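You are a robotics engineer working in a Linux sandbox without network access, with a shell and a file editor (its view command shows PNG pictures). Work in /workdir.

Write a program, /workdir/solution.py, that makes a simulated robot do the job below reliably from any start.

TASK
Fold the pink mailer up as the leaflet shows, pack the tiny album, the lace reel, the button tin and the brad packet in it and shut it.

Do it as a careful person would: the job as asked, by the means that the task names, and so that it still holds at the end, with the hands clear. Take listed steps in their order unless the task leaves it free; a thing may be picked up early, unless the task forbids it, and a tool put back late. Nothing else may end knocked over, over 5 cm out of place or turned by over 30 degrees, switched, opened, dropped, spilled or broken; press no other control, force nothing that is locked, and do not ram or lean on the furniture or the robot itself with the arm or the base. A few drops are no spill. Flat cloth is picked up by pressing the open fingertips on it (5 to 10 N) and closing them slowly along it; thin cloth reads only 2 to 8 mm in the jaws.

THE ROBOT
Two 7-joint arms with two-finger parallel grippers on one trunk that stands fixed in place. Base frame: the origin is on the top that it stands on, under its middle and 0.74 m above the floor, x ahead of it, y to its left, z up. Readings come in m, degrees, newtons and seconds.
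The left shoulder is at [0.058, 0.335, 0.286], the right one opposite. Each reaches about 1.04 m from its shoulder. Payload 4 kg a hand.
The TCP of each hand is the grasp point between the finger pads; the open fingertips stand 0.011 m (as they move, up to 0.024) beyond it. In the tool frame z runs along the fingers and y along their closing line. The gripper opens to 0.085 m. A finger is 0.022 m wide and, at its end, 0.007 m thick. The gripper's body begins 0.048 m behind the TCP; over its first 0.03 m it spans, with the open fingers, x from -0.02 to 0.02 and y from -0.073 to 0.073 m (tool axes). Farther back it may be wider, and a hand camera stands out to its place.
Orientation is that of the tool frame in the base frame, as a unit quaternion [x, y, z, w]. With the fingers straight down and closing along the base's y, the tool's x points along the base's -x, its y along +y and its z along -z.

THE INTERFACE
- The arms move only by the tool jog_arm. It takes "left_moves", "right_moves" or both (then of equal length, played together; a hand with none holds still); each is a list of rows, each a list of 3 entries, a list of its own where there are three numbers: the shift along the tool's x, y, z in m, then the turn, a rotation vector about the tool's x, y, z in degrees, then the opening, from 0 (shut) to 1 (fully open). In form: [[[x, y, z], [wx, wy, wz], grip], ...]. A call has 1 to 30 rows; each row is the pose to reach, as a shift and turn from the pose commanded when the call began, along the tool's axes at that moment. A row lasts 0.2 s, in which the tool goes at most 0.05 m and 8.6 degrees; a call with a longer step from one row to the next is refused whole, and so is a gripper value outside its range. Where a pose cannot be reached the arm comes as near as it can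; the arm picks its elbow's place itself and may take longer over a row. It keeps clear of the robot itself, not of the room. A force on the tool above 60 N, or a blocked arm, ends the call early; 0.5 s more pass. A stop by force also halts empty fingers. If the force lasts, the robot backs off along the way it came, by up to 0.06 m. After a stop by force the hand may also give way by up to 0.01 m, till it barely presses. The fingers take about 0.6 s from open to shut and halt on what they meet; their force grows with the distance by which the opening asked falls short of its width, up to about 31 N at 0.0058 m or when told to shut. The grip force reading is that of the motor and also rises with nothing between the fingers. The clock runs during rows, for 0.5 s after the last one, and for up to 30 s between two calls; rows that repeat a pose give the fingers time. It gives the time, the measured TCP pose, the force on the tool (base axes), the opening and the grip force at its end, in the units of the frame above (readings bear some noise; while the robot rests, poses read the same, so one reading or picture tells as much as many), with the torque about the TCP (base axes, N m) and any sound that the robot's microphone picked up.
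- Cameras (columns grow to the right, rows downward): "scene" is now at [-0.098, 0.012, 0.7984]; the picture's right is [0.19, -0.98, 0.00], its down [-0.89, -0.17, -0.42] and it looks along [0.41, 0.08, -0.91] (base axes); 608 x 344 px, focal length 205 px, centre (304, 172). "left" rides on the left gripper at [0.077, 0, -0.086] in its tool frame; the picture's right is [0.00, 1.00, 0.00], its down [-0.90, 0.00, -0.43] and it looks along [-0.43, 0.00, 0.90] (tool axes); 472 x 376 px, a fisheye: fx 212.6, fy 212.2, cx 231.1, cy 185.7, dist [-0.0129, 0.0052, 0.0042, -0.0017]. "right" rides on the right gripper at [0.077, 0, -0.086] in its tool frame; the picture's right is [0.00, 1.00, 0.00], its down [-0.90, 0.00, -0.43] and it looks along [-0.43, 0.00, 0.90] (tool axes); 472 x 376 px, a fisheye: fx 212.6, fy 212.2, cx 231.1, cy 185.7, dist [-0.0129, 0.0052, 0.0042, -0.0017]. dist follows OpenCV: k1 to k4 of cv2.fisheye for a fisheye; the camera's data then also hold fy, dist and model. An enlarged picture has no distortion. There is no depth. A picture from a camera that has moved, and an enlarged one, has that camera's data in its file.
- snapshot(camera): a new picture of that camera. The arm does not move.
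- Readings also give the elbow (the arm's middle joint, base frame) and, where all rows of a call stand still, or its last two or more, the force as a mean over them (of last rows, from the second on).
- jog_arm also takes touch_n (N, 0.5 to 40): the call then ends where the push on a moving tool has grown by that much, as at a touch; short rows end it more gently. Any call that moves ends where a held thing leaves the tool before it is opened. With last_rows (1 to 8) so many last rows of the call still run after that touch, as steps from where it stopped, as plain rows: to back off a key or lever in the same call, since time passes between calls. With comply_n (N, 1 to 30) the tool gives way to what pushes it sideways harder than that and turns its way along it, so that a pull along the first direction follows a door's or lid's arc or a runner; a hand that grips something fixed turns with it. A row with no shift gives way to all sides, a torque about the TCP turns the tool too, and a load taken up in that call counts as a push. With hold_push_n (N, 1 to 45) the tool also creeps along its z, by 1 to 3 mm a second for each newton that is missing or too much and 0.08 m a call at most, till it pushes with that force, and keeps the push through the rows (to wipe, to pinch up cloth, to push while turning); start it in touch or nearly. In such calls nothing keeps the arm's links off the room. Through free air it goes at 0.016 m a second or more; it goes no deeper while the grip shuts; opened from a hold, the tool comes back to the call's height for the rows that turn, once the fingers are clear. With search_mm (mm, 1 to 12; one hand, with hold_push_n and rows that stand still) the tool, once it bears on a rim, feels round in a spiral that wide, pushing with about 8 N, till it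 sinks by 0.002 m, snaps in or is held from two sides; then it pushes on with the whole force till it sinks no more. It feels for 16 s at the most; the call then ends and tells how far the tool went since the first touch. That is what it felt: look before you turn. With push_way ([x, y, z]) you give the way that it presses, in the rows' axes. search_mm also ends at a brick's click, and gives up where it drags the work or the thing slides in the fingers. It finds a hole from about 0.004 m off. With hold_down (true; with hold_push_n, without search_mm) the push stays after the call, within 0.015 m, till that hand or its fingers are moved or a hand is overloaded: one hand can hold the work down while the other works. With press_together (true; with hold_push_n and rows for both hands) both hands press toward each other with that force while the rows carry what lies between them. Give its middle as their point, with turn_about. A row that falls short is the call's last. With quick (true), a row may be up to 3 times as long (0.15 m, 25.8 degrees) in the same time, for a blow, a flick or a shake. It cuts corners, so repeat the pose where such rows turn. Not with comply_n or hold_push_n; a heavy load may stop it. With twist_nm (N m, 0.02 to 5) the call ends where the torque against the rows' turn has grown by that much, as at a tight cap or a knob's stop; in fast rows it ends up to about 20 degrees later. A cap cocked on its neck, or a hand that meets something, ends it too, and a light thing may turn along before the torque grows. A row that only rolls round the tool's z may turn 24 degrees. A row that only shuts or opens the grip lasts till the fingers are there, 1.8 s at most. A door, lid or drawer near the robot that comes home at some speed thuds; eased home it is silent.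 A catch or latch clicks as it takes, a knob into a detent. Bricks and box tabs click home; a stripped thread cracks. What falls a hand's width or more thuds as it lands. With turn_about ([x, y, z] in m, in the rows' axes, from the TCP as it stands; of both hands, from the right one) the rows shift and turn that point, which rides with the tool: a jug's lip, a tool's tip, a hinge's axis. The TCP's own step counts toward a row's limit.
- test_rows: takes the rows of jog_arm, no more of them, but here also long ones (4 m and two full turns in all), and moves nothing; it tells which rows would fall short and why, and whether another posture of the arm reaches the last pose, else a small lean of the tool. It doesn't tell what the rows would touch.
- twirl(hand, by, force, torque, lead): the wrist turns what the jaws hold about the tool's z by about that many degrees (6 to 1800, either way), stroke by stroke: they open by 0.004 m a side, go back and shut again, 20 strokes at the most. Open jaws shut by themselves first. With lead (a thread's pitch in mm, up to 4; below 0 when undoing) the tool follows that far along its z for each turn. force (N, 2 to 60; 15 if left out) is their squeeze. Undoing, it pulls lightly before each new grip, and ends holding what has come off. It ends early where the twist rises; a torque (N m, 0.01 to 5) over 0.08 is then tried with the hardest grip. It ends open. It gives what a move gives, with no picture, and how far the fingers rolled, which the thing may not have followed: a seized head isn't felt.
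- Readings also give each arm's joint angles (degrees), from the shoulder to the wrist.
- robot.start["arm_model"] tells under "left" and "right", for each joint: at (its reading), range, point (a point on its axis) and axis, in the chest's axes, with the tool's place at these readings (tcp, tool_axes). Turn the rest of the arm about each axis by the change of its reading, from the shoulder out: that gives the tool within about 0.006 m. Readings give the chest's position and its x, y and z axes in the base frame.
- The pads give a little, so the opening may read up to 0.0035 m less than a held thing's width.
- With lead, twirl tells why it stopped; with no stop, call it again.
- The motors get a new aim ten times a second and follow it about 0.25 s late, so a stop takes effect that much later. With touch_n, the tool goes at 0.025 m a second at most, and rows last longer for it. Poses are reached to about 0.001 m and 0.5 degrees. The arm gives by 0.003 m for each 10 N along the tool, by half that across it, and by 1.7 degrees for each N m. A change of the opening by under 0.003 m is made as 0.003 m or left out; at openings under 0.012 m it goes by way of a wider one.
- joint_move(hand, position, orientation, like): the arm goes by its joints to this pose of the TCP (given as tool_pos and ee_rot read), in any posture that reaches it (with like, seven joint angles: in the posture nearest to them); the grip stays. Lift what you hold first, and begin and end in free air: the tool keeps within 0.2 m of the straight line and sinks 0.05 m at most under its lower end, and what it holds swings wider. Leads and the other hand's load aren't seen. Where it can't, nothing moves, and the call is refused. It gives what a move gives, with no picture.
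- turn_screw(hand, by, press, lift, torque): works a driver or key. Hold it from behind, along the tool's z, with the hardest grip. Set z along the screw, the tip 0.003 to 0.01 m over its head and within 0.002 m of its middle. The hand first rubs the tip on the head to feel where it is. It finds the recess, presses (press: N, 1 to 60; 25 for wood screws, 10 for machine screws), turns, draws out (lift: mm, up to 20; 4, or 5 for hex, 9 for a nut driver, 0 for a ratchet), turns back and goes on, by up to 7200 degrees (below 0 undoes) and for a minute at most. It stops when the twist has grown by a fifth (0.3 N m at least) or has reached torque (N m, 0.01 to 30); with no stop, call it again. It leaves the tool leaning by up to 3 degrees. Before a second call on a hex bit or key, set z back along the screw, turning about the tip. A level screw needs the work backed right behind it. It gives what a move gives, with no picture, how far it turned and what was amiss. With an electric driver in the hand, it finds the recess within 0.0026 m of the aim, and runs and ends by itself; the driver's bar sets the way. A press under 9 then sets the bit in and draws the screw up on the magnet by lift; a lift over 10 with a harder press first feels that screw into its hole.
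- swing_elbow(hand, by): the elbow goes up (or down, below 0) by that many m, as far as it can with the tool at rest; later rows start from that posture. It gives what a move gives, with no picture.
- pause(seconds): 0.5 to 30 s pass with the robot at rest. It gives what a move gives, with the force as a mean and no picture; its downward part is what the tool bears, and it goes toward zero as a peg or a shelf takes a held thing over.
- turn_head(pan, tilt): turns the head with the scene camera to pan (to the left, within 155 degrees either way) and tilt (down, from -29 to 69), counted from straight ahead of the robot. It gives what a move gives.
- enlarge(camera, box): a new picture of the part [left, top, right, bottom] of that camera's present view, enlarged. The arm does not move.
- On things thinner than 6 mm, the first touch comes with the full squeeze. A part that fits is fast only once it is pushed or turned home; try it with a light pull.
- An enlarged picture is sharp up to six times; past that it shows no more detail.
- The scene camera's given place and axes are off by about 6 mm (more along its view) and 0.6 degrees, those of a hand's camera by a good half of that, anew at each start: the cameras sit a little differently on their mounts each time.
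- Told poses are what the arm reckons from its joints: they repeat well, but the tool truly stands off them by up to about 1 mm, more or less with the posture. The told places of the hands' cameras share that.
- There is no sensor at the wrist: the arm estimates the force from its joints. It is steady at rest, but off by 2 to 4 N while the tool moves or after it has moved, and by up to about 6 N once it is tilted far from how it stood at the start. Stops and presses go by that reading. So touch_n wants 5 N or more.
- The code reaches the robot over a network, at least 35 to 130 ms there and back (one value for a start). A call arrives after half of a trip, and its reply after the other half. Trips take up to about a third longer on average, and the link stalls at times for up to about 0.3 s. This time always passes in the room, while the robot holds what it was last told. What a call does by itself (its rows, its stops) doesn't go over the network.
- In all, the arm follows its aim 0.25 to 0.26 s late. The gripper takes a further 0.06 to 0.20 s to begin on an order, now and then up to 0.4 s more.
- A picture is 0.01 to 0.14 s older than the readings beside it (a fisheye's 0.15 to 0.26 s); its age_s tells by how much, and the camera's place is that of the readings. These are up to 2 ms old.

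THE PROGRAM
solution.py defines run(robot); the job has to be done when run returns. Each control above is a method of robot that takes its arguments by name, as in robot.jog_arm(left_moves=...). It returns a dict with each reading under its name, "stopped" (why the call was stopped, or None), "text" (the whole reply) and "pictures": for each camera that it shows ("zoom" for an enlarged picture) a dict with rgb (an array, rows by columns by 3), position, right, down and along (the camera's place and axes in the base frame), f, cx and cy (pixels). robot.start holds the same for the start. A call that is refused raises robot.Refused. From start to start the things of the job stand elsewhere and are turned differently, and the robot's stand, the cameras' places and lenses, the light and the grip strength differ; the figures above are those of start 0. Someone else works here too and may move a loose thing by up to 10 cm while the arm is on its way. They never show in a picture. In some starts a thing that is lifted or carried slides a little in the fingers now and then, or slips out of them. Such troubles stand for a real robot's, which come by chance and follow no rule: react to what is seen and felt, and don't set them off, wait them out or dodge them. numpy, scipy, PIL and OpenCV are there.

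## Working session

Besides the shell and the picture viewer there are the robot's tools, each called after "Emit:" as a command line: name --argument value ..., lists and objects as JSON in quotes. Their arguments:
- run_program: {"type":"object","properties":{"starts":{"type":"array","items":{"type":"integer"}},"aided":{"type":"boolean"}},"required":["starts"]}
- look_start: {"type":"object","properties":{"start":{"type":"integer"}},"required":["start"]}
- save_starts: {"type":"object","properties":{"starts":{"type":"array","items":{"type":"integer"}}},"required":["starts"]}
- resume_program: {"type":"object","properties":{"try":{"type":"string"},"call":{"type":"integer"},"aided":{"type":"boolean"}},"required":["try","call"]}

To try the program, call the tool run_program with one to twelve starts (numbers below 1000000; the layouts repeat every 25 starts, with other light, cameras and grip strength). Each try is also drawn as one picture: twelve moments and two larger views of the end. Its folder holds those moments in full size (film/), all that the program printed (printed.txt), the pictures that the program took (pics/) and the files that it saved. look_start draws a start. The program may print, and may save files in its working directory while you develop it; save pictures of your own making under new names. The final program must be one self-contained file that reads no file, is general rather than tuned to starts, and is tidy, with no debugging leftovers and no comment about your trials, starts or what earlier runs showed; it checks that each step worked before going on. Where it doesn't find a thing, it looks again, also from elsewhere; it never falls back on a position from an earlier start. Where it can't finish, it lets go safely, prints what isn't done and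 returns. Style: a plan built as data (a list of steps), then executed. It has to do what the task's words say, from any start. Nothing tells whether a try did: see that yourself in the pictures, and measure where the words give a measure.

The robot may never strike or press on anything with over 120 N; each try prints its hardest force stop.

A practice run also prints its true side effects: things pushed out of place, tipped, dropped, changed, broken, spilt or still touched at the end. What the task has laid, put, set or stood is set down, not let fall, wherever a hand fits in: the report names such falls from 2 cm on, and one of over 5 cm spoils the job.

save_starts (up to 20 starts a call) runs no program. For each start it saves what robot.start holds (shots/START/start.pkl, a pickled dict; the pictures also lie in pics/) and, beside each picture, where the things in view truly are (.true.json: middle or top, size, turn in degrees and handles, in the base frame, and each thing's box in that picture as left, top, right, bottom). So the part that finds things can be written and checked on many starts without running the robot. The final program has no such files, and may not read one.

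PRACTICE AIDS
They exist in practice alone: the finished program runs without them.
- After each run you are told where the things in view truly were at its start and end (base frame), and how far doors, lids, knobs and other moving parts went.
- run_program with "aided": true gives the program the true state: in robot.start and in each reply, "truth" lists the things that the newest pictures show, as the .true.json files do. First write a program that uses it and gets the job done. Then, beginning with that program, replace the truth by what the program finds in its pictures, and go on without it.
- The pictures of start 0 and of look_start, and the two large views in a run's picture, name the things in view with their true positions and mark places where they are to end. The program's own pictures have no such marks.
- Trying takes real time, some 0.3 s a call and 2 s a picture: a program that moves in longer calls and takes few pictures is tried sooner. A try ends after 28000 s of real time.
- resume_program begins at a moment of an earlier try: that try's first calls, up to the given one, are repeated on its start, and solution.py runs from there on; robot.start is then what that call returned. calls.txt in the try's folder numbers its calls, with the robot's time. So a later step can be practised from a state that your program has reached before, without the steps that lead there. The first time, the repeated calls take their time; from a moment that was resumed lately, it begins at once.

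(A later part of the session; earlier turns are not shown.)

Emit:
run_program --starts '[20,13,1,21]' --aided true

```text
start 20: the program ran to its end; ended at 805 s after 362 calls; force stops 0; side effects: none; picture: runs/078_start20/film.png
truly, at the start (base frame, m): pink mailer middle [0.36, -0.261, 0.002], turned 118.0 degrees; tiny album middle [0.319, 0.209, 0.014], turned -99.0 degrees; pink mailer inside top [0.357, -0.263, 0.003], turned 118.0 degrees; lace reel middle [0.302, 0.126, 0.014], turned -102.0 degrees; button tin middle [0.221, 0.229, 0.014], turned -110.0 degrees; brad packet middle [0.205, 0.149, 0.013], turned -106.0 degrees; pink mailer front wall middle [0.448, -0.214, 0.002], turned to 0.0 degrees (shut 90.0, open 0.0); pink mailer left front ear middle [0.51, -0.334, 0.002], turned to -0.0 degrees (shut 90.0, open 0.0); pink mailer right front ear middle [0.383, -0.096, 0.002], turned to -0.0 degrees (shut 90.0, open 0.0); pink mailer left outer wall middle [0.427, -0.385, 0.002], turned to 0.0 degrees (shut 90.0, open 0.0); pink mailer left wall top middle [0.443, -0.417, 0.002], turned to 0.0 degrees (shut 90.0, open 0.0); pink mailer right outer wall middle [0.294, -0.136, 0.002], turned to 0.0 degrees (shut 90.0, open 0.0); pink mailer left inner wall middle [0.46, -0.448, 0.002], turned to 0.0 degrees (shut 90.0, open 0.0); pink mailer back wall middle [0.273, -0.307, 0.002], turned to -0.0 degrees (shut 90.0, open 0.0); pink mailer right wall top middle [0.277, -0.105, 0.002], turned to 0.0 degrees (shut 90.0, open 0.0); wooden goods platter middle [0.262, 0.18, 0.005], turned -102.0 degrees
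truly, at the end (base frame, m): pink mailer middle [0.478, 0.163, 0.002], turned -86.0 degrees; tiny album middle [0.508, 0.137, 0.013], turned -177.0 degrees; pink mailer inside top [0.482, 0.164, 0.003], turned -86.0 degrees; lace reel middle [0.449, 0.198, 0.013], turned -85.0 degrees; button tin middle [0.454, 0.126, 0.013], turned -117.0 degrees; brad packet middle [0.504, 0.208, 0.012], turned -87.0 degrees; pink mailer left wall top middle [0.471, 0.268, 0.067], turned to 88.4 degrees (shut 90.0, open 0.0); pink mailer left outer wall middle [0.471, 0.272, 0.034], turned to 89.6 degrees (shut 90.0, open 0.0); pink mailer left lid wing middle [0.471, 0.259, 0.04], turned to 92.8 degrees (shut 90.0, open 0.0); pink mailer left front ear middle [0.434, 0.266, 0.033], turned to 89.6 degrees (shut 90.0, open 0.0); pink mailer left inner wall middle [0.471, 0.265, 0.035], turned to 91.0 degrees (shut 90.0, open 0.0); pink mailer left back ear middle [0.507, 0.271, 0.032], turned to 89.6 degrees (shut 90.0, open 0.0); pink mailer lid middle [0.478, 0.163, 0.064], turned to 90.9 degrees (shut 90.0, open 0.0); pink mailer front wall middle [0.411, 0.159, 0.034], turned to 89.2 degrees (shut 90.0, open 0.0); pink mailer tuck flap middle [0.414, 0.159, 0.033], turned to 88.8 degrees (shut 90.0, open 0.0); pink mailer back wall middle [0.543, 0.168, 0.034], turned to 91.1 degrees (shut 90.0, open 0.0)
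truly, parts that move: pink mailer front wall turns from 90 (shut) to 0 (open) degrees: 0 at the start, 0 to 159.7 on the way, 89.2 at the end; pink mailer left front ear turns from 90 (shut) to 0 (open) degrees: -0 at the start, -73.3 to 152.3 on the way, 89.6 at the end; pink mailer right front ear turns from 90 (shut) to 0 (open) degrees: -0 at the start, -73.3 to 151.6 on the way, 89.6 at the end; pink mailer left outer wall turns from 90 (shut) to 0 (open) degrees: 0 at the start, -0.1 to 90.4 on the way, 89.6 at the end; pink mailer left wall top turns from 90 (shut) to 0 (open) degrees: 0 at the start, -0.1 to 90.7 on the way, 88.4 at the end; pink mailer right outer wall turns from 90 (shut) to 0 (open) degrees: 0 at the start, -0.1 to 90.4 on the way, 89.6 at the end; pink mailer left inner wall turns from 90 (shut) to 0 (open) degrees: 0 at the start, 0 to 124.5 on the way, 91 at the end; pink mailer back wall turns from 90 (shut) to 0 (open) degrees: -0 at the start, -0.4 to 147.9 on the way, 91.1 at the end
89 low=81 lwt=10 liw=47 rfe=87 rbe=86
      147 m2.0 F [1, 1, 3] err [0, 0, 0] w 47 box [0, 0, 0] fw=88 bw=83 lfe=89 lbe=89 low=88 lwt=12 liw=124 rfe=87 rbe=86
      151 m3.0 F [2, 2, -1] err [2, 0, 0] w 13 box [0, 4, -1] fw=88 bw=84 lfe=90 lbe=90 low=90 lwt=51 liw=123 rfe=87 rbe=86
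      153 m4.0 F [-4, 1, 17] err [0, 2, 9] w 10 box [0, 4, -1] fw=88 bw=84 lfe=90 lbe=90 low=90 lwt=60 liw=119 rfe=87 rbe=86
   heard 155 click, click
      160 m5.0 F [-7, -4, 45] err [0, 1, 29] w 10 box [0, 4, -1] fw=88 bw=88 lfe=90 lbe=90 low=90 lwt=91 liw=90 rfe=87 rbe=86
      162 m6.0 F [-3, 4, 1] err [0, 0, 0] w 30 box [0, 4, -1] fw=88 bw=88 lfe=90 low=90 lwt=90 liw=90 rfe=87 rbe=86
#135 t=407 rlsi L42 w0 -> 90 moved [4, 0, -1] fw=88 bw=88 rfe=87 rbe=86
#164 t=445 hriwu R46 w0 -> 23 moved [1, -1, 0] fw=88 bw=88 riw=23
#181 t=468 DRAG ('right', 1, 0) n2 to [472, 162, -90] miss [-1, 0, 0] bw=88 rfe=87 rbe=86
      204 m0.0 F [-1, -2, 0] err [0, -1, 0] w 0 box [0, 1, 0] fw=90 bw=88 lfe=90 lbe=90 low=90 lwt=89 liw=90 riw=23
      206 m1.0 F [2, -1, 0] err [0, 0, 1] w 0 box [0, 1, 0] fw=90 bw=88 lfe=90 lbe=90 low=90 lwt=89 liw=90 row=36 rwt=8 riw=42
      208 m1.8 F [2, -1, 1] err [0, 0, 1] w 0 box [0, 1, 0] fw=90 bw=88 lfe=90 lbe=90 low=90 lwt=89 liw=90 rwt=9 riw=43
      210 m2.0 F [-1, 0, 2] err [-1, 0, 1] w 47 box [0, 1, 0] lfe=90 lbe=90 low=90 lwt=89 liw=90 rfe=89 rbe=89 row=87 rwt=11 riw=124
      213 m3.0 F [1, -4, 1] err [-1, -1, -1] w 13 box [0, 8, 3] lfe=90 lbe=90 low=90 lwt=89 liw=90 rfe=90 rbe=90 row=90 rwt=51 riw=124
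      215 m4.0 F [6, -5, 19] err [1, 2, 9] w 10 box [0, 8, 3] lfe=90 lbe=90 low=90 lwt=89 liw=90 rfe=90 rbe=90 row=90 rwt=60 riw=120
   heard 220 click, click
      222 m5.0 F [7, -6, 46] err [0, 1, 30] w 11 box [0, 8, 3] lfe=90 lbe=90 low=90 lwt=89 liw=90 rfe=90 rbe=90 row=90 rwt=86 riw=95
      224 m6.0 F [0, 0, -1] err [0, 0, 0] w 30 box [0, 8, 3] fw=90 bw=89 lfe=90 lbe=90 low=90 lwt=89 liw=90 rwt=85 riw=94
#181 t=529 rrsi R42 w0 -> 90 moved [8, 0, 3] riw=94
#226 t=562 pack the tiny album True [-0.4 -0.7] 0
#245 t=594 pack the lace reel True [-0.3 -0.4] 1
#264 t=624 pack the button tin True [-0.3 -0.7] -31
#282 t=652 pack the brad packet True [ 0.2 -0. ] 0
#300 t=681 bt R66 w1 -> 63 moved [0, -1, 0] rw=-7
#311 t=713 flwi L39 w0 -> 93 moved [-1, 2, 1] lw=93 rwt=85 riw=95 rw=-7
#325 t=749 frwi R76 w0 -> 93 moved [0, -1, 0] lw=93 rwt=84 riw=95 rw=93
#339 t=797 sl L28 w0 -> 91 moved [1, 1, 0] rwt=84 riw=95 rw=93
The mailer is folded, packed and shut.

start 13: the program ran to its end; ended at 759 s after 343 calls; force stops 0; side effects: none; picture: runs/078_start13/film.png
truly, at the start (base frame, m): pink mailer middle [0.298, -0.162, 0.002], turned 100.0 degrees; tiny album middle [0.271, 0.174, 0.014], turned 132.0 degrees; pink mailer inside top [0.294, -0.163, 0.003], turned 100.0 degrees; lace reel middle [0.218, 0.24, 0.014], turned 129.0 degrees; button tin middle [0.349, 0.236, 0.014], turned 121.0 degrees; brad packet middle [0.298, 0.3, 0.013], turned 125.0 degrees; pink mailer right front ear middle [0.37, -0.012, 0.002], turned to -0.0 degrees (shut 90.0, open 0.0); pink mailer right outer wall middle [0.273, -0.024, 0.002], turned to 0.0 degrees (shut 90.0, open 0.0); pink mailer front wall middle [0.395, -0.144, 0.002], turned to 0.0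 degrees (shut 90.0, open 0.0); pink mailer right wall top middle [0.266, 0.012, 0.002], turned to 0.0 degrees (shut 90.0, open 0.0); pink mailer right inner wall middle [0.26, 0.046, 0.002], turned to 0.0 degrees (shut 90.0, open 0.0); wooden goods platter middle [0.285, 0.236, 0.005], turned 129.0 degrees; pink mailer right back ear middle [0.178, -0.047, 0.002], turned to 0.0 degrees (shut 90.0, open 0.0); pink mailer back wall middle [0.201, -0.18, 0.002], turned to -0.0 degrees (shut 90.0, open 0.0); pink mailer left front ear middle [0.419, -0.277, 0.002], turned to -0.0 degrees (shut 90.0, open 0.0); pink mailer left outer wall middle [0.324, -0.301, 0.002], turned to 0.0 degrees (shut 90.0, open 0.0)
truly, at the end (base frame, m): pink mailer middle [0.433, -0.396, 0.002], turned -85.0 degrees; tiny album middle [0.463, -0.423, 0.013], turned 5.0 degrees; pink mailer inside top [0.437, -0.396, 0.003], turned -85.0 degrees; lace reel middle [0.404, -0.364, 0.013], turned -10.0 degrees; button tin middle [0.409, -0.436, 0.013], turned 19.0 degrees; brad packet middle [0.458, -0.352, 0.012], turned 94.0 degrees; pink mailer tuck flap middle [0.406, -0.399, 0.18], turned to 60.2 degrees (shut 90.0, open 0.0); pink mailer lid middle [0.467, -0.394, 0.123], turned to 28.1 degrees (shut 90.0, open 0.0); pink mailer right lid wing middle [0.474, -0.515, 0.123], turned to 6.1 degrees (shut 90.0, open 0.0); pink mailer left lid wing middle [0.437, -0.299, 0.113], turned to 91.6 degrees (shut 90.0, open 0.0); pink mailer right wall top middle [0.441, -0.501, 0.066], turned to 92.1 degrees (shut 90.0, open 0.0); pink mailer left wall top middle [0.424, -0.292, 0.067], turned to 79.0 degrees (shut 90.0, open 0.0); pink mailer right inner wall middle [0.441, -0.497, 0.034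], turned to 87.3 degrees (shut 90.0, open 0.0); pink mailer back wall middle [0.499, -0.391, 0.034], turned to 90.9 degrees (shut 90.0, open 0.0); pink mailer right outer wall middle [0.442, -0.505, 0.034], turned to 89.6 degrees (shut 90.0, open 0.0); pink mailer front wall middle [0.366, -0.402, 0.034], turned to 89.5 degrees (shut 90.0, open 0.0)
truly, parts that move: pink mailer right front ear turns from 90 (shut) to 0 (open) degrees: -0 at the start, -72.1 to 154 on the way, 89.6 at the end; pink mailer right outer wall turns from 90 (shut) to 0 (open) degrees: 0 at the start, -0.1 to 90.4 on the way, 89.6 at the end; pink mailer front wall turns from 90 (shut) to 0 (open) degrees: 0 at the start, 0 to 159.3 on the way, 89.5 at the end; pink mailer right wall top turns from 90 (shut) to 0 (open) degrees: 0 at the start, -0.4 to 92.6 on the way, 92.1 at the end; pink mailer right inner wall turns from 90 (shut) to 0 (open) degrees: 0 at the start, 0 to 127.1 on the way, 87.3 at the end; pink mailer right back ear turns from 90 (shut) to 0 (open) degrees: 0 at the start, -27.8 to 149.8 on the way, 89.6 at the end; pink mailer back wall turns from 90 (shut) to 0 (open) degrees: -0 at the start, -0.1 to 147.8 on the way, 90.9 at the end; pink mailer left front ear turns from 90 (shut) to 0 (open) degrees: -0 at the start, -72.1 to 151.3 on the way, 89.6 at the end
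54 m2.0 F [2, 0, 2] err [0, 0, 1] w 46 box [0, 0, 0] fw=87 bw=81 lfe=90 lbe=89 low=89 lwt=14 liw=122 rfe=88 rbe=86
      157 m3.0 F [4, -1, 0] err [2, -2, 0] w 15 box [1, 6, -3] fw=87 bw=82 lfe=90 lbe=90 low=90 lwt=50 liw=123 rfe=88 rbe=86
      159 m4.0 F [-5, -3, 14] err [1, 0, 10] w 10 box [1, 6, -3] fw=87 bw=83 lfe=90 lbe=90 low=90 lwt=59 liw=120 rfe=88 rbe=86
      168 m5.0 F [-19, -6, 42] err [2, 0, 30] w 11 box [1, 6, -3] fw=87 bw=84 lfe=90 lbe=90 low=90 lwt=78 liw=102 rfe=88 rbe=86
   heard 169 click, click
      170 m6.0 F [1, 1, 0] err [0, -1, 0] w 30 box [1, 6, -3] fw=88 bw=88 lfe=90 low=90 lwt=78 liw=101 rfe=88 rbe=86
#144 t=418 rlsi L42 w0 -> 90 moved [6, 0, -3] fw=88 bw=88 liw=101 rfe=88 rbe=86
#174 t=455 hriwu R90 w0 -> 20 moved [2, -7, -1] fw=88 bw=88 lwt=78 liw=101 riw=20
      194 m0.0 F [-1, 3, 0] err [0, 0, -1] w 0 box [0, 0, 0] fw=88 bw=88 lfe=90 lbe=90 low=90 lwt=78 liw=101 riw=20
      196 m1.0 F [0, 3, -1] err [0, -1, 0] w 0 box [1, 0, 0] fw=88 bw=88 lfe=90 lbe=90 low=90 lwt=78 liw=101 row=37 rwt=9 riw=39
      198 m1.8 F [0, 3, 1] err [-1, 0, 0] w 0 box [1, 0, 0] fw=88 lfe=90 lbe=90 low=90 lwt=78 liw=101 rfe=89 rwt=8 riw=38
      200 m2.0 F [-1, 3, 3] err [0, 0, 0] w 47 box [1, 1, 0] lfe=90 lbe=90 low=90 lwt=78 liw=101 rfe=89 rbe=89 row=87 rwt=14 riw=122
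      204 m3.0 F [-2, 0, -3] err [0, -1, -2] w 15 box [3, 6, 3] lfe=90 lbe=90 low=90 lwt=78 liw=101 rfe=90 rbe=90 row=90 rwt=46 riw=126
      206 m4.0 F [2, -2, 20] err [3, 1, 9] w 10 box [3, 6, 3] lfe=90 lbe=90 low=90 lwt=78 liw=101 rfe=90 rbe=90 row=90 rwt=60 riw=120
   heard 210 click, click
      212 m5.0 F [0, -5, 47] err [3, 1, 29] w 11 box [3, 6, 3] lfe=90 lbe=90 low=90 lwt=78 liw=101 rfe=90 rbe=90 row=90 rwt=87 riw=93
      214 m6.0 F [-2, 1, -2] err [0, 0, 0] w 30 box [3, 6, 3] fw=89 bw=89 lfe=90 lbe=90 low=90 lwt=78 liw=101 rwt=86 riw=93
#190 t=488 rrsi R14 w0 -> 90 moved [6, -2, 3] lwt=78 liw=101 riw=93
#216 t=527 pack the tiny album True [-0.1 -0.9] 0
#239 t=556 pack the lace reel True [-0.3  0.1] 76
#258 t=583 pack the button tin True [0.7 0.7] -76
#277 t=636 pack the brad packet True [ 0.1 -0.2] 0
#297 t=671 bt L58 w0 -> 63 moved [1, 0, 0] lw=-6 rwt=86 riw=93
#310 t=698 flwi L60 w0 -> 91 moved [0, 0, 0] t=63 rwt=86 riw=93
#319 t=732 frwi R49 w0 -> 13 moved [-8, -6, -5] lwt=78 liw=101 lw=92 riw=88 rw=13
#334 t=748 frwi R64 w0 -> 6 moved [4, -1, 0] lwt=79 liw=100 lw=92 rwt=92 rw=6
Stopped: could not fold the right wing in.
Not done: fold the right wing in; shut the lid

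start 1: the program ran to its end; ended at 766 s after 350 calls; force stops 0; side effects: none; picture: runs/078_start1/film.png
truly, at the start (base frame, m): pink mailer middle [0.27, -0.137, 0.002], turned 56.0 degrees; tiny album middle [0.204, 0.237, 0.014], turned 94.0 degrees; pink mailer inside top [0.267, -0.134, 0.003], turned 56.0 degrees; lace reel middle [0.203, 0.322, 0.014], turned 91.0 degrees; button tin middle [0.304, 0.239, 0.014], turned 83.0 degrees; brad packet middle [0.303, 0.321, 0.013], turned 87.0 degrees; pink mailer right wall top middle [0.369, 0.01, 0.002], turned to 0.0 degrees (shut 90.0, open 0.0); pink mailer right inner wall middle [0.389, 0.039, 0.002], turned to 0.0 degrees (shut 90.0, open 0.0); pink mailer right outer wall middle [0.349, -0.02, 0.002], turned to 0.0 degrees (shut 90.0, open 0.0); pink mailer right back ear middle [0.264, 0.03, 0.002], turned to 0.0 degrees (shut 90.0, open 0.0); pink mailer right front ear middle [0.427, -0.079, 0.002], turned to -0.0 degrees (shut 90.0, open 0.0); pink mailer right lid wing middle [0.174, 0.075, 0.002], turned to 0.0 degrees (shut 90.0, open 0.0); pink mailer back wall middle [0.188, -0.081, 0.002], turned to -0.0 degrees (shut 90.0, open 0.0); pink mailer front wall middle [0.352, -0.192, 0.002], turned to 0.0 degrees (shut 90.0, open 0.0); pink mailer lid middle [0.107, -0.027, 0.002], turned to 0.0 degrees (shut 90.0, open 0.0); wooden goods platter middle [0.254, 0.278, 0.005], turned 91.0 degrees
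truly, at the end (base frame, m): pink mailer middle [0.387, -0.431, 0.002], turned -113.0 degrees; tiny album middle [0.204, 0.237, 0.014], turned 94.0 degrees; pink mailer inside top [0.391, -0.432, 0.003], turned -113.0 degrees; lace reel middle [0.203, 0.322, 0.014], turned 91.0 degrees; button tin middle [0.304, 0.239, 0.014], turned 83.0 degrees; brad packet middle [0.303, 0.321, 0.013], turned 87.0 degrees; pink mailer tuck flap middle [0.465, -0.465, 0.225], turned to 0.0 degrees (shut 90.0, open 0.0); pink mailer lid middle [0.458, -0.462, 0.131], turned to 0.1 degrees (shut 90.0, open 0.0); pink mailer left lid wing middle [0.506, -0.35, 0.132], turned to 0.7 degrees (shut 90.0, open 0.0); pink mailer right lid wing middle [0.41, -0.573, 0.132], turned to 0.1 degrees (shut 90.0, open 0.0); pink mailer left inner wall middle [0.439, -0.31, 0.068], turned to 70.7 degrees (shut 90.0, open 0.0); pink mailer back wall middle [0.451, -0.458, 0.034], turned to 85.2 degrees (shut 90.0, open 0.0); pink mailer left back ear middle [0.466, -0.348, 0.035], turned to 85.8 degrees (shut 90.0, open 0.0); pink mailer left wall top middle [0.45, -0.286, 0.048], turned to 36.8 degrees (shut 90.0, open 0.0); pink mailer front wall middle [0.326, -0.404, 0.034], turned to 89.1 degrees (shut 90.0, open 0.0); pink mailer left front ear middle [0.396, -0.318, 0.033], turned to 86.1 degrees (shut 90.0, open 0.0)
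truly, parts that move: pink mailer right wall top turns from 90 (shut) to 0 (open) degrees: 0 at the start, -0.4 to 0 on the way, -0.3 at the end; pink mailer right inner wall turns from 90 (shut) to 0 (open) degrees: 0 at the start, 0 to 0.4 on the way, 0.2 at the end; pink mailer right outer wall turns from 90 (shut) to 0 (open) degrees: 0 at the start, 0 to 0.2 on the way, 0.1 at the end; pink mailer right back ear turns from 90 (shut) to 0 (open) degrees: 0 at the start, -26.5 to 148.9 on the way, 84.3 at the end; pink mailer right front ear turns from 90 (shut) to 0 (open) degrees: -0 at the start, -77.1 to 152.9 on the way, 86.6 at the end; pink mailer right lid wing turns from 90 (shut) to 0 (open) degrees: 0 at the start, 0 to 0.2 on the way, 0.1 at the end; pink mailer back wall turns from 90 (shut) to 0 (open) degrees: -0 at the start, -0.5 to 147 on the way, 85.2 at the end; pink mailer front wall turns from 90 (shut) to 0 (open) degrees: 0 at the start, 0 to 160.8 on the way, 89.1 at the end
84 w0 -> 24 moved [0, 0, 0] fw=88 bw=80 liw=24 rfe=87 rbe=85
#152 t=401 DRAG ('right', 1, 22) n2 to [370, -421, -100] miss [0, 0, 0] bw=79 lfe=86 rfe=87 rbe=85
      171 m0.0 F [1, -1, 0] err [1, 0, -1] w 0 box [0, 0, 0] fw=90 bw=79 liw=24 rfe=87 rbe=85
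      173 m1.0 F [-1, -2, 2] err [0, 1, 0] w 0 box [0, 0, 0] fw=90 bw=79 lfe=86 low=34 lwt=9 liw=44 rfe=87 rbe=85
      175 m1.8 F [-1, -1, 3] err [1, -1, 0] w 0 box [0, 0, 0] fw=89 bw=79 lfe=89 lbe=87 low=80 lwt=10 liw=48 rfe=87 rbe=85
      177 m2.0 F [2, -1, 1] err [1, 0, 0] w 46 box [0, 0, 0] fw=89 bw=80 lfe=90 lbe=90 low=90 lwt=12 liw=123 rfe=87 rbe=85
      180 m3.0 F [-4, -8, 4] err [1, -2, 2] w 10 box [2, 8, -4] fw=89 bw=82 lfe=90 lbe=90 low=90 lwt=54 liw=125 rfe=87 rbe=85
      183 m4.0 F [-6, -7, 15] err [1, 1, 12] w 10 box [2, 8, -4] fw=89 bw=83 lfe=90 lbe=90 low=90 lwt=60 liw=120 rfe=87 rbe=85
      192 m5.0 F [-17, -13, 41] err [2, 2, 31] w 11 box [2, 9, -4] fw=89 bw=84 lfe=90 lbe=90 low=90 lwt=69 liw=111 rfe=87 rbe=85
      194 m6.0 F [-2, -2, -2] err [0, -1, 0] w 30 box [2, 9, -4] fw=89 bw=84 lfe=87 low=52 lwt=36 liw=71 rfe=87 rbe=85
#152 t=445 rlsi L37 w0 -> 0 moved [8, -4, -4] bw=84 lfe=87 rfe=87 rbe=85
      201 m0.0 F [3, 0, 0] err [0, 0, 0] w 0 box [0, 0, 0] fw=89 bw=84 lwt=36 rfe=87 rbe=85
      203 m1.0 F [2, -1, 1] err [0, 0, 1] w 0 box [0, 0, 0] fw=89 bw=84 lfe=87 low=52 lwt=36 liw=71 rfe=87 rbe=85
      205 m1.8 F [1, 0, 0] err [1, 0, 0] w 0 box [0, 0, 0] fw=89 bw=84 lfe=87 low=52 lwt=36 liw=71 rfe=87 rbe=85
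      207 m2.0 F [1, 2, 14] err [2, 3, 17] w 49 box [0, 0, 0] fw=89 bw=85 lfe=87 lbe=102 low=60 lwt=43 liw=75 rfe=87 rbe=85
      210 m3.0 F [-1, -9, 18] err [6, -3, 16] w 35 box [0, 0, 0] fw=89 bw=87 lfe=86 lbe=84 low=45 lwt=44 liw=78 rfe=87 rbe=85
      339 m4.0 F [-15, -25, 44] err [6, -8, 30] w 35 box [8, 15, -9] fw=89 bw=87 lfe=94 lbe=96 low=38 lwt=54 liw=70 rfe=87 rbe=84
      341 m5.0 F [-17, -26, 48] err [6, -8, 54] w 35 box [8, 15, -9] fw=89 bw=87 lfe=96 lbe=97 low=38 lwt=54 liw=70 rfe=87 rbe=84
      344 m6.0 F [-1, -3, -2] err [0, 0, -1] w 30 box [8, 15, -9] fw=89 bw=87 lfe=86 low=40 lwt=37 liw=71 rfe=87 rbe=84
#197 t=760 rlsi L23 w0 -> 0 moved [12, -12, -9] bw=87 lfe=86 rfe=87 rbe=84
Stopped: could not roll the left side in.
Not done: roll the left side in; hook the right inner wall up; roll the right side in; pack the tiny album; pack the lace reel; pack the button tin; pack the brad packet; bend the tuck; fold the left wing in; fold the right wing in; shut the lid

start 21: the program ran to its end; ended at 460 s after 205 calls; force stops 0; side effects: none; picture: runs/078_start21/film.png
truly, at the start (base frame, m): pink mailer middle [0.358, -0.247, 0.002], turned 144.0 degrees; tiny album middle [0.344, 0.155, 0.014], turned 118.0 degrees; pink mailer inside top [0.355, -0.25, 0.003], turned 144.0 degrees; lace reel middle [0.308, 0.232, 0.014], turned 115.0 degrees; button tin middle [0.435, 0.197, 0.014], turned 107.0 degrees; brad packet middle [0.4, 0.271, 0.013], turned 111.0 degrees; pink mailer left front ear middle [0.524, -0.248, 0.002], turned to -0.0 degrees (shut 90.0, open 0.0); pink mailer front wall middle [0.416, -0.167, 0.002], turned to 0.0 degrees (shut 90.0, open 0.0); pink mailer left outer wall middle [0.471, -0.33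, 0.002], turned to 0.0 degrees (shut 90.0, open 0.0); pink mailer left wall top middle [0.5, -0.352, 0.002], turned to 0.0 degrees (shut 90.0, open 0.0); pink mailer left inner wall middle [0.528, -0.373, 0.002], turned to 0.0 degrees (shut 90.0, open 0.0); wooden goods platter middle [0.372, 0.212, 0.005], turned 115.0 degrees; pink mailer left back ear middle [0.408, -0.405, 0.002], turned to 0.0 degrees (shut 90.0, open 0.0); pink mailer right front ear middle [0.307, -0.088, 0.002], turned to -0.0 degrees (shut 90.0, open 0.0); pink mailer back wall middle [0.299, -0.326, 0.002], turned to -0.0 degrees (shut 90.0, open 0.0); pink mailer right outer wall middle [0.244, -0.163, 0.002], turned to 0.0 degrees (shut 90.0, open 0.0)
truly, at the end (base frame, m): pink mailer middle [0.48, -0.321, 0.002], turned -83.0 degrees; tiny album middle [0.344, 0.155, 0.014], turned 118.0 degrees; pink mailer inside top [0.484, -0.321, 0.003], turned -83.0 degrees; lace reel middle [0.308, 0.232, 0.014], turned 115.0 degrees; button tin middle [0.435, 0.197, 0.014], turned 107.0 degrees; brad packet middle [0.4, 0.271, 0.013], turned 111.0 degrees; pink mailer tuck flap middle [0.572, -0.309, 0.224], turned to -0.6 degrees (shut 90.0, open 0.0); pink mailer right lid wing middle [0.577, -0.431, 0.132], turned to 0.1 degrees (shut 90.0, open 0.0); pink mailer lid middle [0.561, -0.311, 0.131], turned to 0.3 degrees (shut 90.0, open 0.0); pink mailer right front ear middle [0.456, -0.431, 0.034], turned to 87.0 degrees (shut 90.0, open 0.0); pink mailer right back ear middle [0.534, -0.423, 0.036], turned to 84.7 degrees (shut 90.0, open 0.0); pink mailer front wall middle [0.413, -0.33, 0.034], turned to 87.8 degrees (shut 90.0, open 0.0); pink mailer left lid wing middle [0.546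, -0.19, 0.132], turned to -0.6 degrees (shut 90.0, open 0.0); pink mailer back wall middle [0.55, -0.312, 0.034], turned to 83.2 degrees (shut 90.0, open 0.0); pink mailer right outer wall middle [0.498, -0.461, 0.002], turned to 0.1 degrees (shut 90.0, open 0.0); pink mailer right wall top middle [0.503, -0.496, 0.002], turned to -0.3 degrees (shut 90.0, open 0.0)
truly, parts that move: pink mailer left front ear turns from 90 (shut) to 0 (open) degrees: -0 at the start, -75.8 to 152.1 on the way, 85.2 at the end; pink mailer front wall turns from 90 (shut) to 0 (open) degrees: 0 at the start, 0 to 160.4 on the way, 87.8 at the end; pink mailer left outer wall turns from 90 (shut) to 0 (open) degrees: 0 at the start, -0.1 to 90.4 on the way, 45.2 at the end; pink mailer left wall top turns from 90 (shut) to 0 (open) degrees: 0 at the start, -0.1 to 75.3 on the way, 39.9 at the end; pink mailer left inner wall turns from 90 (shut) to 0 (open) degrees: 0 at the start, 0 to 123.5 on the way, 70.3 at the end; pink mailer left back ear turns from 90 (shut) to 0 (open) degrees: 0 at the start, -27.8 to 149.5 on the way, 84.9 at the end; pink mailer right front ear turns from 90 (shut) to 0 (open) degrees: -0 at the start, -75.8 to 152.9 on the way, 87 at the end; pink mailer back wall turns from 90 (shut) to 0 (open) degrees: -0 at the start, -0.1 to 147.8 on the way, 83.2 at the end
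e=85
#109 t=339 frfei R43 w0 -> 87 moved [3, -3, 0] fw=88 bw=81 lfe=87 lbe=85 rfe=87 rbe=85
#132 t=377 hliwu L110 w0 -> 22 moved [1, -1, 0] fw=88 bw=80 liw=22 rfe=87 rbe=85
      152 m0.0 F [1, 0, -3] err [0, 0, 0] w 0 box [0, 0, 0] fw=88 bw=80 liw=22 rfe=87 rbe=85
      154 m1.0 F [-1, -1, -3] err [0, 0, 1] w 0 box [0, 0, 0] fw=88 bw=80 lfe=87 low=35 lwt=9 liw=42 rfe=87 rbe=85
      156 m1.8 F [-2, 0, 0] err [0, 0, 0] w 0 box [0, 0, 0] fw=88 bw=80 lfe=89 lbe=88 low=82 lwt=10 liw=44 rfe=87 rbe=85
      158 m2.0 F [1, 0, 2] err [1, 0, 1] w 47 box [0, 0, 0] fw=88 bw=81 lfe=90 lbe=89 low=89 lwt=12 liw=124 rfe=87 rbe=85
      161 m3.0 F [3, -3, 0] err [2, -3, 0] w 14 box [1, 7, -3] fw=88 bw=82 lfe=90 lbe=90 low=90 lwt=50 liw=122 rfe=87 rbe=85
      163 m4.0 F [-5, -5, 14] err [0, 0, 10] w 11 box [1, 7, -3] fw=88 bw=83 lfe=90 lbe=90 low=90 lwt=59 liw=121 rfe=87 rbe=85
      172 m5.0 F [-15, -10, 44] err [1, 0, 30] w 11 box [1, 7, -3] fw=88 bw=84 lfe=90 lbe=90 low=90 lwt=75 liw=104 rfe=87 rbe=85
      174 m6.0 F [1, 0, -1] err [0, 0, 0] w 30 box [1, 7, -3] fw=88 bw=84 lfe=87 low=52 lwt=38 liw=70 rfe=87 rbe=85
#147 t=414 rlsi L42 w0 -> 0 moved [8, 0, -3] fw=88 bw=84 lfe=87 rfe=87 rbe=85
      181 m0.0 F [0, 0, 0] err [0, 0, 0] w 0 box [0, 0, 0] fw=88 bw=84 lwt=38 rfe=87 rbe=85
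      183 m1.0 F [1, 0, -1] err [0, 0, 0] w 0 box [0, 0, 0] fw=88 bw=84 lfe=87 low=52 lwt=38 liw=70 rfe=87 rbe=85
      185 m1.8 F [0, -1, -1] err [0, -1, 0] w 0 box [0, 0, 0] fw=88 bw=84 lfe=87 low=52 lwt=38 liw=70 rfe=87 rbe=85
      187 m2.0 F [2, 2, 16] err [3, 2, 17] w 55 box [0, 0, 0] fw=88 bw=86 lfe=87 lbe=107 low=64 lwt=46 liw=71 rfe=87 rbe=85
      190 m3.0 F [-1, -4, 9] err [3, -4, 12] w 56 box [0, 0, 0] fw=88 bw=87 lfe=87 lbe=85 low=52 lwt=44 liw=75 rfe=87 rbe=85
      193 m4.0 F [0, 1, 25] err [5, 0, 25] w 72 box [0, 1, 0] fw=88 bw=87 lfe=85 lbe=84 low=46 lwt=54 liw=67 rfe=87 rbe=85
      199 m5.0 F [-11, -4, 44] err [5, 0, 48] w 72 box [0, 1, 0] fw=88 bw=88 lfe=86 lbe=86 low=45 lwt=61 liw=60 rfe=87 rbe=85
      201 m6.0 F [1, 1, -1] err [0, 0, -3] w 32 box [0, 1, 0] fw=88 bw=88 lfe=85 lbe=85 lwt=40 liw=70 rfe=87 rbe=85
#176 t=456 rlsi L42 w0 -> 0 moved [1, 0, 0] fw=88 bw=83 lfe=85 rfe=87 rbe=85
Stopped: could not roll the left side in.
Not done: roll the left side in; hook the right inner wall up; roll the right side in; pack the tiny album; pack the lace reel; pack the button tin; pack the brad packet; bend the tuck; fold the left wing in; fold the right wing in; shut the lid
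```

```bash
cd /workdir; stat -c '%y %n' runs/078*/state_1?.pkl runs/078*/log.pkl | cut -c12-19,36-
```

```text
23:57:25 runs/078_start1/state_18.pkl
23:57:24 runs/078_start13/state_18.pkl
23:57:25 runs/078_start20/state_18.pkl
23:57:23 runs/078_start21/state_18.pkl
00:21:12 runs/078_start1/log.pkl
00:18:38 runs/078_start13/log.pkl
00:20:11 runs/078_start20/log.pkl
00:11:02 runs/078_start21/log.pkl
```

View /workdir/runs/078_start20/film.png

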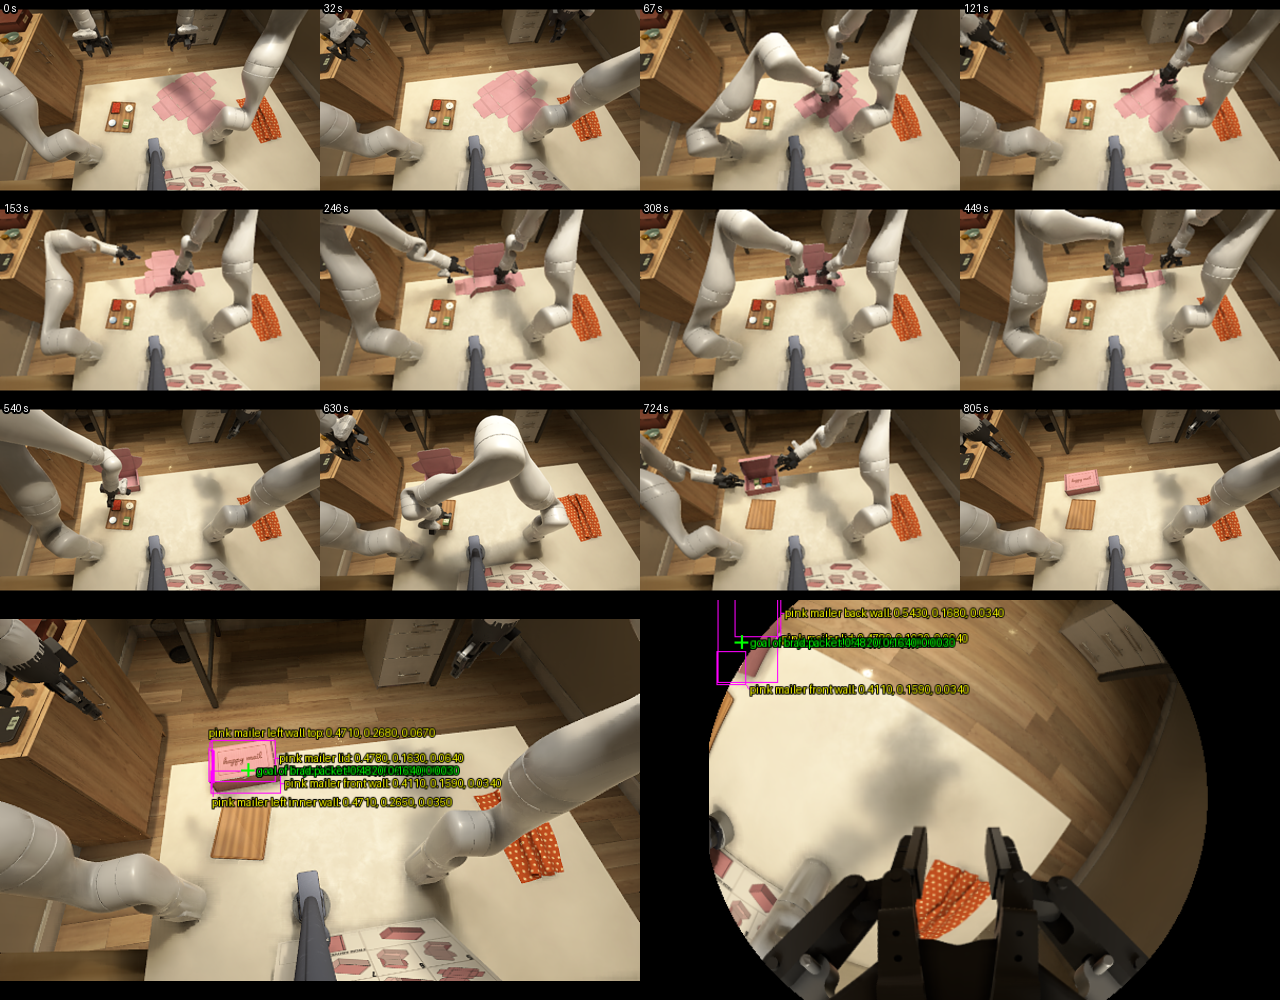

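```bash
cd /workdir; for s in 20 13 1 21; do echo "== $s"; grep -v '^      ' runs/078_start$s/printed.txt | sed '/rlsi/q' | cut -c1-150; done
```

```text
== 20
calibrated: error [ 0.8  0.5 -0. ] mount [-6.1 -2.2 -2.7 -0.2  0.5  0.1]
#18 t=70 hfwu R9 w0 -> 56 moved [-1, -7, 0] fw=56
#32 t=115 ffw L44 w0 -> 92 moved [0, 2, 0] fw=92 lfe=-40 rfe=-40
#47 t=136 DRAG ('right', -1, 0) n2 to [453, -158, -90] miss [0, 0, 0] lfe=-40 rfe=-40
#47 t=166 lbw L50 w0 -> 41 moved [0, 0, 0] bw=41 lfe=-40 rfe=-40
#67 t=212 fbw L48 w0 -> 90 moved [-4, 0, 1] lbe=-13 rfe=-40 rbe=-13
#79 t=256 flbei L48 w0 -> 85 moved [1, 0, 0] bw=82 lbe=85 rfe=-40 rbe=-13
#96 t=273 flfei L41 w0 -> 87 moved [0, 0, 0] fw=88 bw=82 lfe=87 lbe=85 rfe=-40 rbe=-13
#101 t=312 frbei R42 w0 -> 86 moved [1, -1, 0] fw=88 bw=83 lfe=87 lbe=85 rbe=86
#115 t=328 frfei R5 w0 -> 87 moved [1, -1, 0] fw=88 bw=83 lfe=87 lbe=85 rfe=87 rbe=86
#120 t=367 hliwu L83 w0 -> 23 moved [0, 0, 0] fw=88 bw=83 liw=23 rfe=87 rbe=86
   heard 155 click, click
#135 t=407 rlsi L42 w0 -> 90 moved [4, 0, -1] fw=88 bw=88 rfe=87 rbe=86
== 13
calibrated: error [-1.1 -1.5  0.4] mount [ -2.1  -5.2 -13.3  -0.4   0.5  -0.6]
#18 t=71 hfwu L26 w2 -> 53 moved [0, 1, 0] fw=53
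#31 t=88 ffw L35 w9 -> 92 moved [0, 0, 0] fw=92 lfe=-39 rfe=-39
#38 t=112 DRAG ('right', -1, 0) n2 to [400, -280, -90] miss [0, 0, 0] lfe=-39 rfe=-39
#38 t=143 lbw L51 w0 -> 40 moved [0, 0, 0] bw=40 lfe=-39 rfe=-39
#58 t=188 fbw L70 w0 -> 90 moved [-4, 0, 1] lbe=-13 rfe=-39 rbe=-13
#70 t=231 flbei L48 w0 -> 86 moved [0, 0, 0] bw=82 lbe=86 rfe=-39 rbe=-13
#87 t=248 flfei L42 w0 -> 86 moved [0, 0, 0] fw=87 bw=82 lfe=86 lbe=86 rfe=-39 rbe=-13
#92 t=288 frbei R25 w0 -> 86 moved [1, -2, 0] fw=87 bw=82 lfe=86 lbe=86 rbe=86
#107 t=312 DRAG ('right', -1, 0) n2 to [420, -380, -80] miss [-1, 1, 0] bw=81 lfe=86 lbe=86 rfe=-39 rbe=86
#107 t=345 frfei R37 w0 -> 88 moved [3, -5, 0] fw=87 bw=81 lfe=86 lbe=86 rfe=88 rbe=86
#130 t=378 hliwu L94 w0 -> 21 moved [1, -1, 0] fw=87 bw=81 liw=21 rfe=88 rbe=86
   heard 169 click, click
#144 t=418 rlsi L42 w0 -> 90 moved [6, 0, -3] fw=88 bw=88 liw=101 rfe=88 rbe=86
== 1
calibrated: error [ 0.1 -1.   0. ] mount [-3.4 -7.7  0.4 -0.3 -0.  -0.2]
#18 t=78 hfwu R24 w0 -> 54 moved [0, 1, 0] fw=54
#31 t=109 ffw R34 w0 -> 94 moved [0, 0, 0] fw=94 lfe=-42 rfe=-42
#44 t=129 DRAG ('left', 1, -22) n2 to [351, -361, -90] miss [1, 0, 0] lfe=-42 rfe=-42
#44 t=160 lbw L53 w0 -> 40 moved [0, 0, 0] bw=40 rfe=-42
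#66 t=204 fbw L91 w0 -> 90 moved [-3, -1, 1] lbe=-12 rfe=-42 rbe=-12
#78 t=243 flbei L42 w0 -> 86 moved [0, 0, 0] bw=82 lbe=86 rfe=-42 rbe=-12
#94 t=263 flfei L37 w0 -> 86 moved [1, 0, 0] bw=82 lfe=86 rfe=-42 rbe=-12
#100 t=302 frbei R27 w0 -> 85 moved [1, -3, 0] bw=81 lfe=86 lbe=86 rbe=85
#114 t=322 DRAG ('right', 1, 22) n2 to [370, -461, -90] miss [0, -1, 0] bw=80 lfe=86 rfe=-42 rbe=85
#114 t=350 frfei R34 w0 -> 88 moved [2, -5, 0] fw=88 bw=80 lfe=86 lbe=86
#137 t=386 hliwu L84 w0 -> 24 moved [0, 0, 0] fw=88 bw=80 liw=24 rfe=87 rbe=85
#152 t=401 DRAG ('right', 1, 22) n2 to [370, -421, -100] miss [0, 0, 0] bw=79 lfe=86 rfe=87 rbe=85
#152 t=445 rlsi L37 w0 -> 0 moved [8, -4, -4] bw=84 lfe=87 rfe=87 rbe=85
== 21
calibrated: error [-0.6 -0.4 -0.2] mount [  0.6  -3.3 -11.9  -0.6  -0.1  -0.1]
#18 t=69 hfwu L26 w0 -> 57 moved [1, 1, 0] fw=57
#31 t=94 ffw L62 w0 -> 93 moved [0, 0, 0] fw=93 lfe=-41 rfe=-41
#38 t=114 DRAG ('right', -1, 0) n2 to [430, -237, -90] miss [0, 1, 0] lfe=-41 rfe=-41
#38 t=149 lbw L58 w0 -> 40 moved [1, 0, 0] bw=40 lfe=-41 rfe=-41
#58 t=194 fbw L60 w0 -> 90 moved [-2, 0, 1] lbe=-14 rfe=-41 rbe=-14
#70 t=236 flbei L48 w0 -> 85 moved [0, 0, 0] bw=82 lbe=85 rfe=-41 rbe=-14
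#87 t=259 flfei L43 w0 -> 87 moved [0, 0, 0] fw=88 bw=82 lfe=87 lbe=85 rfe=-41 rbe=-13
#94 t=294 frbei R34 w0 -> 85 moved [1, -2, 0] fw=88 bw=82 lfe=87 lbe=85 rbe=85
#109 t=312 DRAG ('right', 1, 0) n2 to [471, -317, -80] miss [0, -1, 0] bw=81 lfe=87 lbe=85 rfe=-41 rbe=85
#109 t=339 frfei R43 w0 -> 87 moved [3, -3, 0] fw=88 bw=81 lfe=87 lbe=85 rfe=87 rbe=85
#132 t=377 hliwu L110 w0 -> 22 moved [1, -1, 0] fw=88 bw=80 liw=22 rfe=87 rbe=85
#147 t=414 rlsi L42 w0 -> 0 moved [8, 0, -3] fw=88 bw=84 lfe=87 rfe=87 rbe=85
```

```bash
cd /workdir; ls; ls src dev; wc -l src/*; ls runs | tail -20
```

```text
dev
geo.py
montage.py
pics
rect.py
runs
sheet.py
shots
solution.py
src
start0
tops.py
dev:
aid.py
build.py
clear.py
core.py
dbg.py
dryall.sh
e1.py
e10.py
e11.py
e12.py
e13.py
e14.py
e15.py
e16.py
e17.py
e18.py
e19.py
e2.py
e20.py
e3.py
e4.py
e5.py
e6.py
e7.py
e8.py
e9.py
fake.py
kin.py
lib0.py
load.py

src:
a_basics.py
b_arm.py
c_mailer.py
d_vision.py
e_goods.py
f_strokes.py
g_planner.py
h_hands.py
h_zeyes.py
i_job.py
  155 src/a_basics.py
  119 src/b_arm.py
   79 src/c_mailer.py
  243 src/d_vision.py
   40 src/e_goods.py
  266 src/f_strokes.py
  217 src/g_planner.py
  121 src/h_hands.py
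   71 src/h_zeyes.py
  295 src/i_job.py
 1606 total
063_start13
064_start13
065_start13
066_start13
067_start13
068_start13
069_start13
070_start13
071_start13
072_start13
073_start13
074_start13
075_start20
076_start20
077_start20
077_start3
078_start1
078_start13
078_start20
078_start21
```

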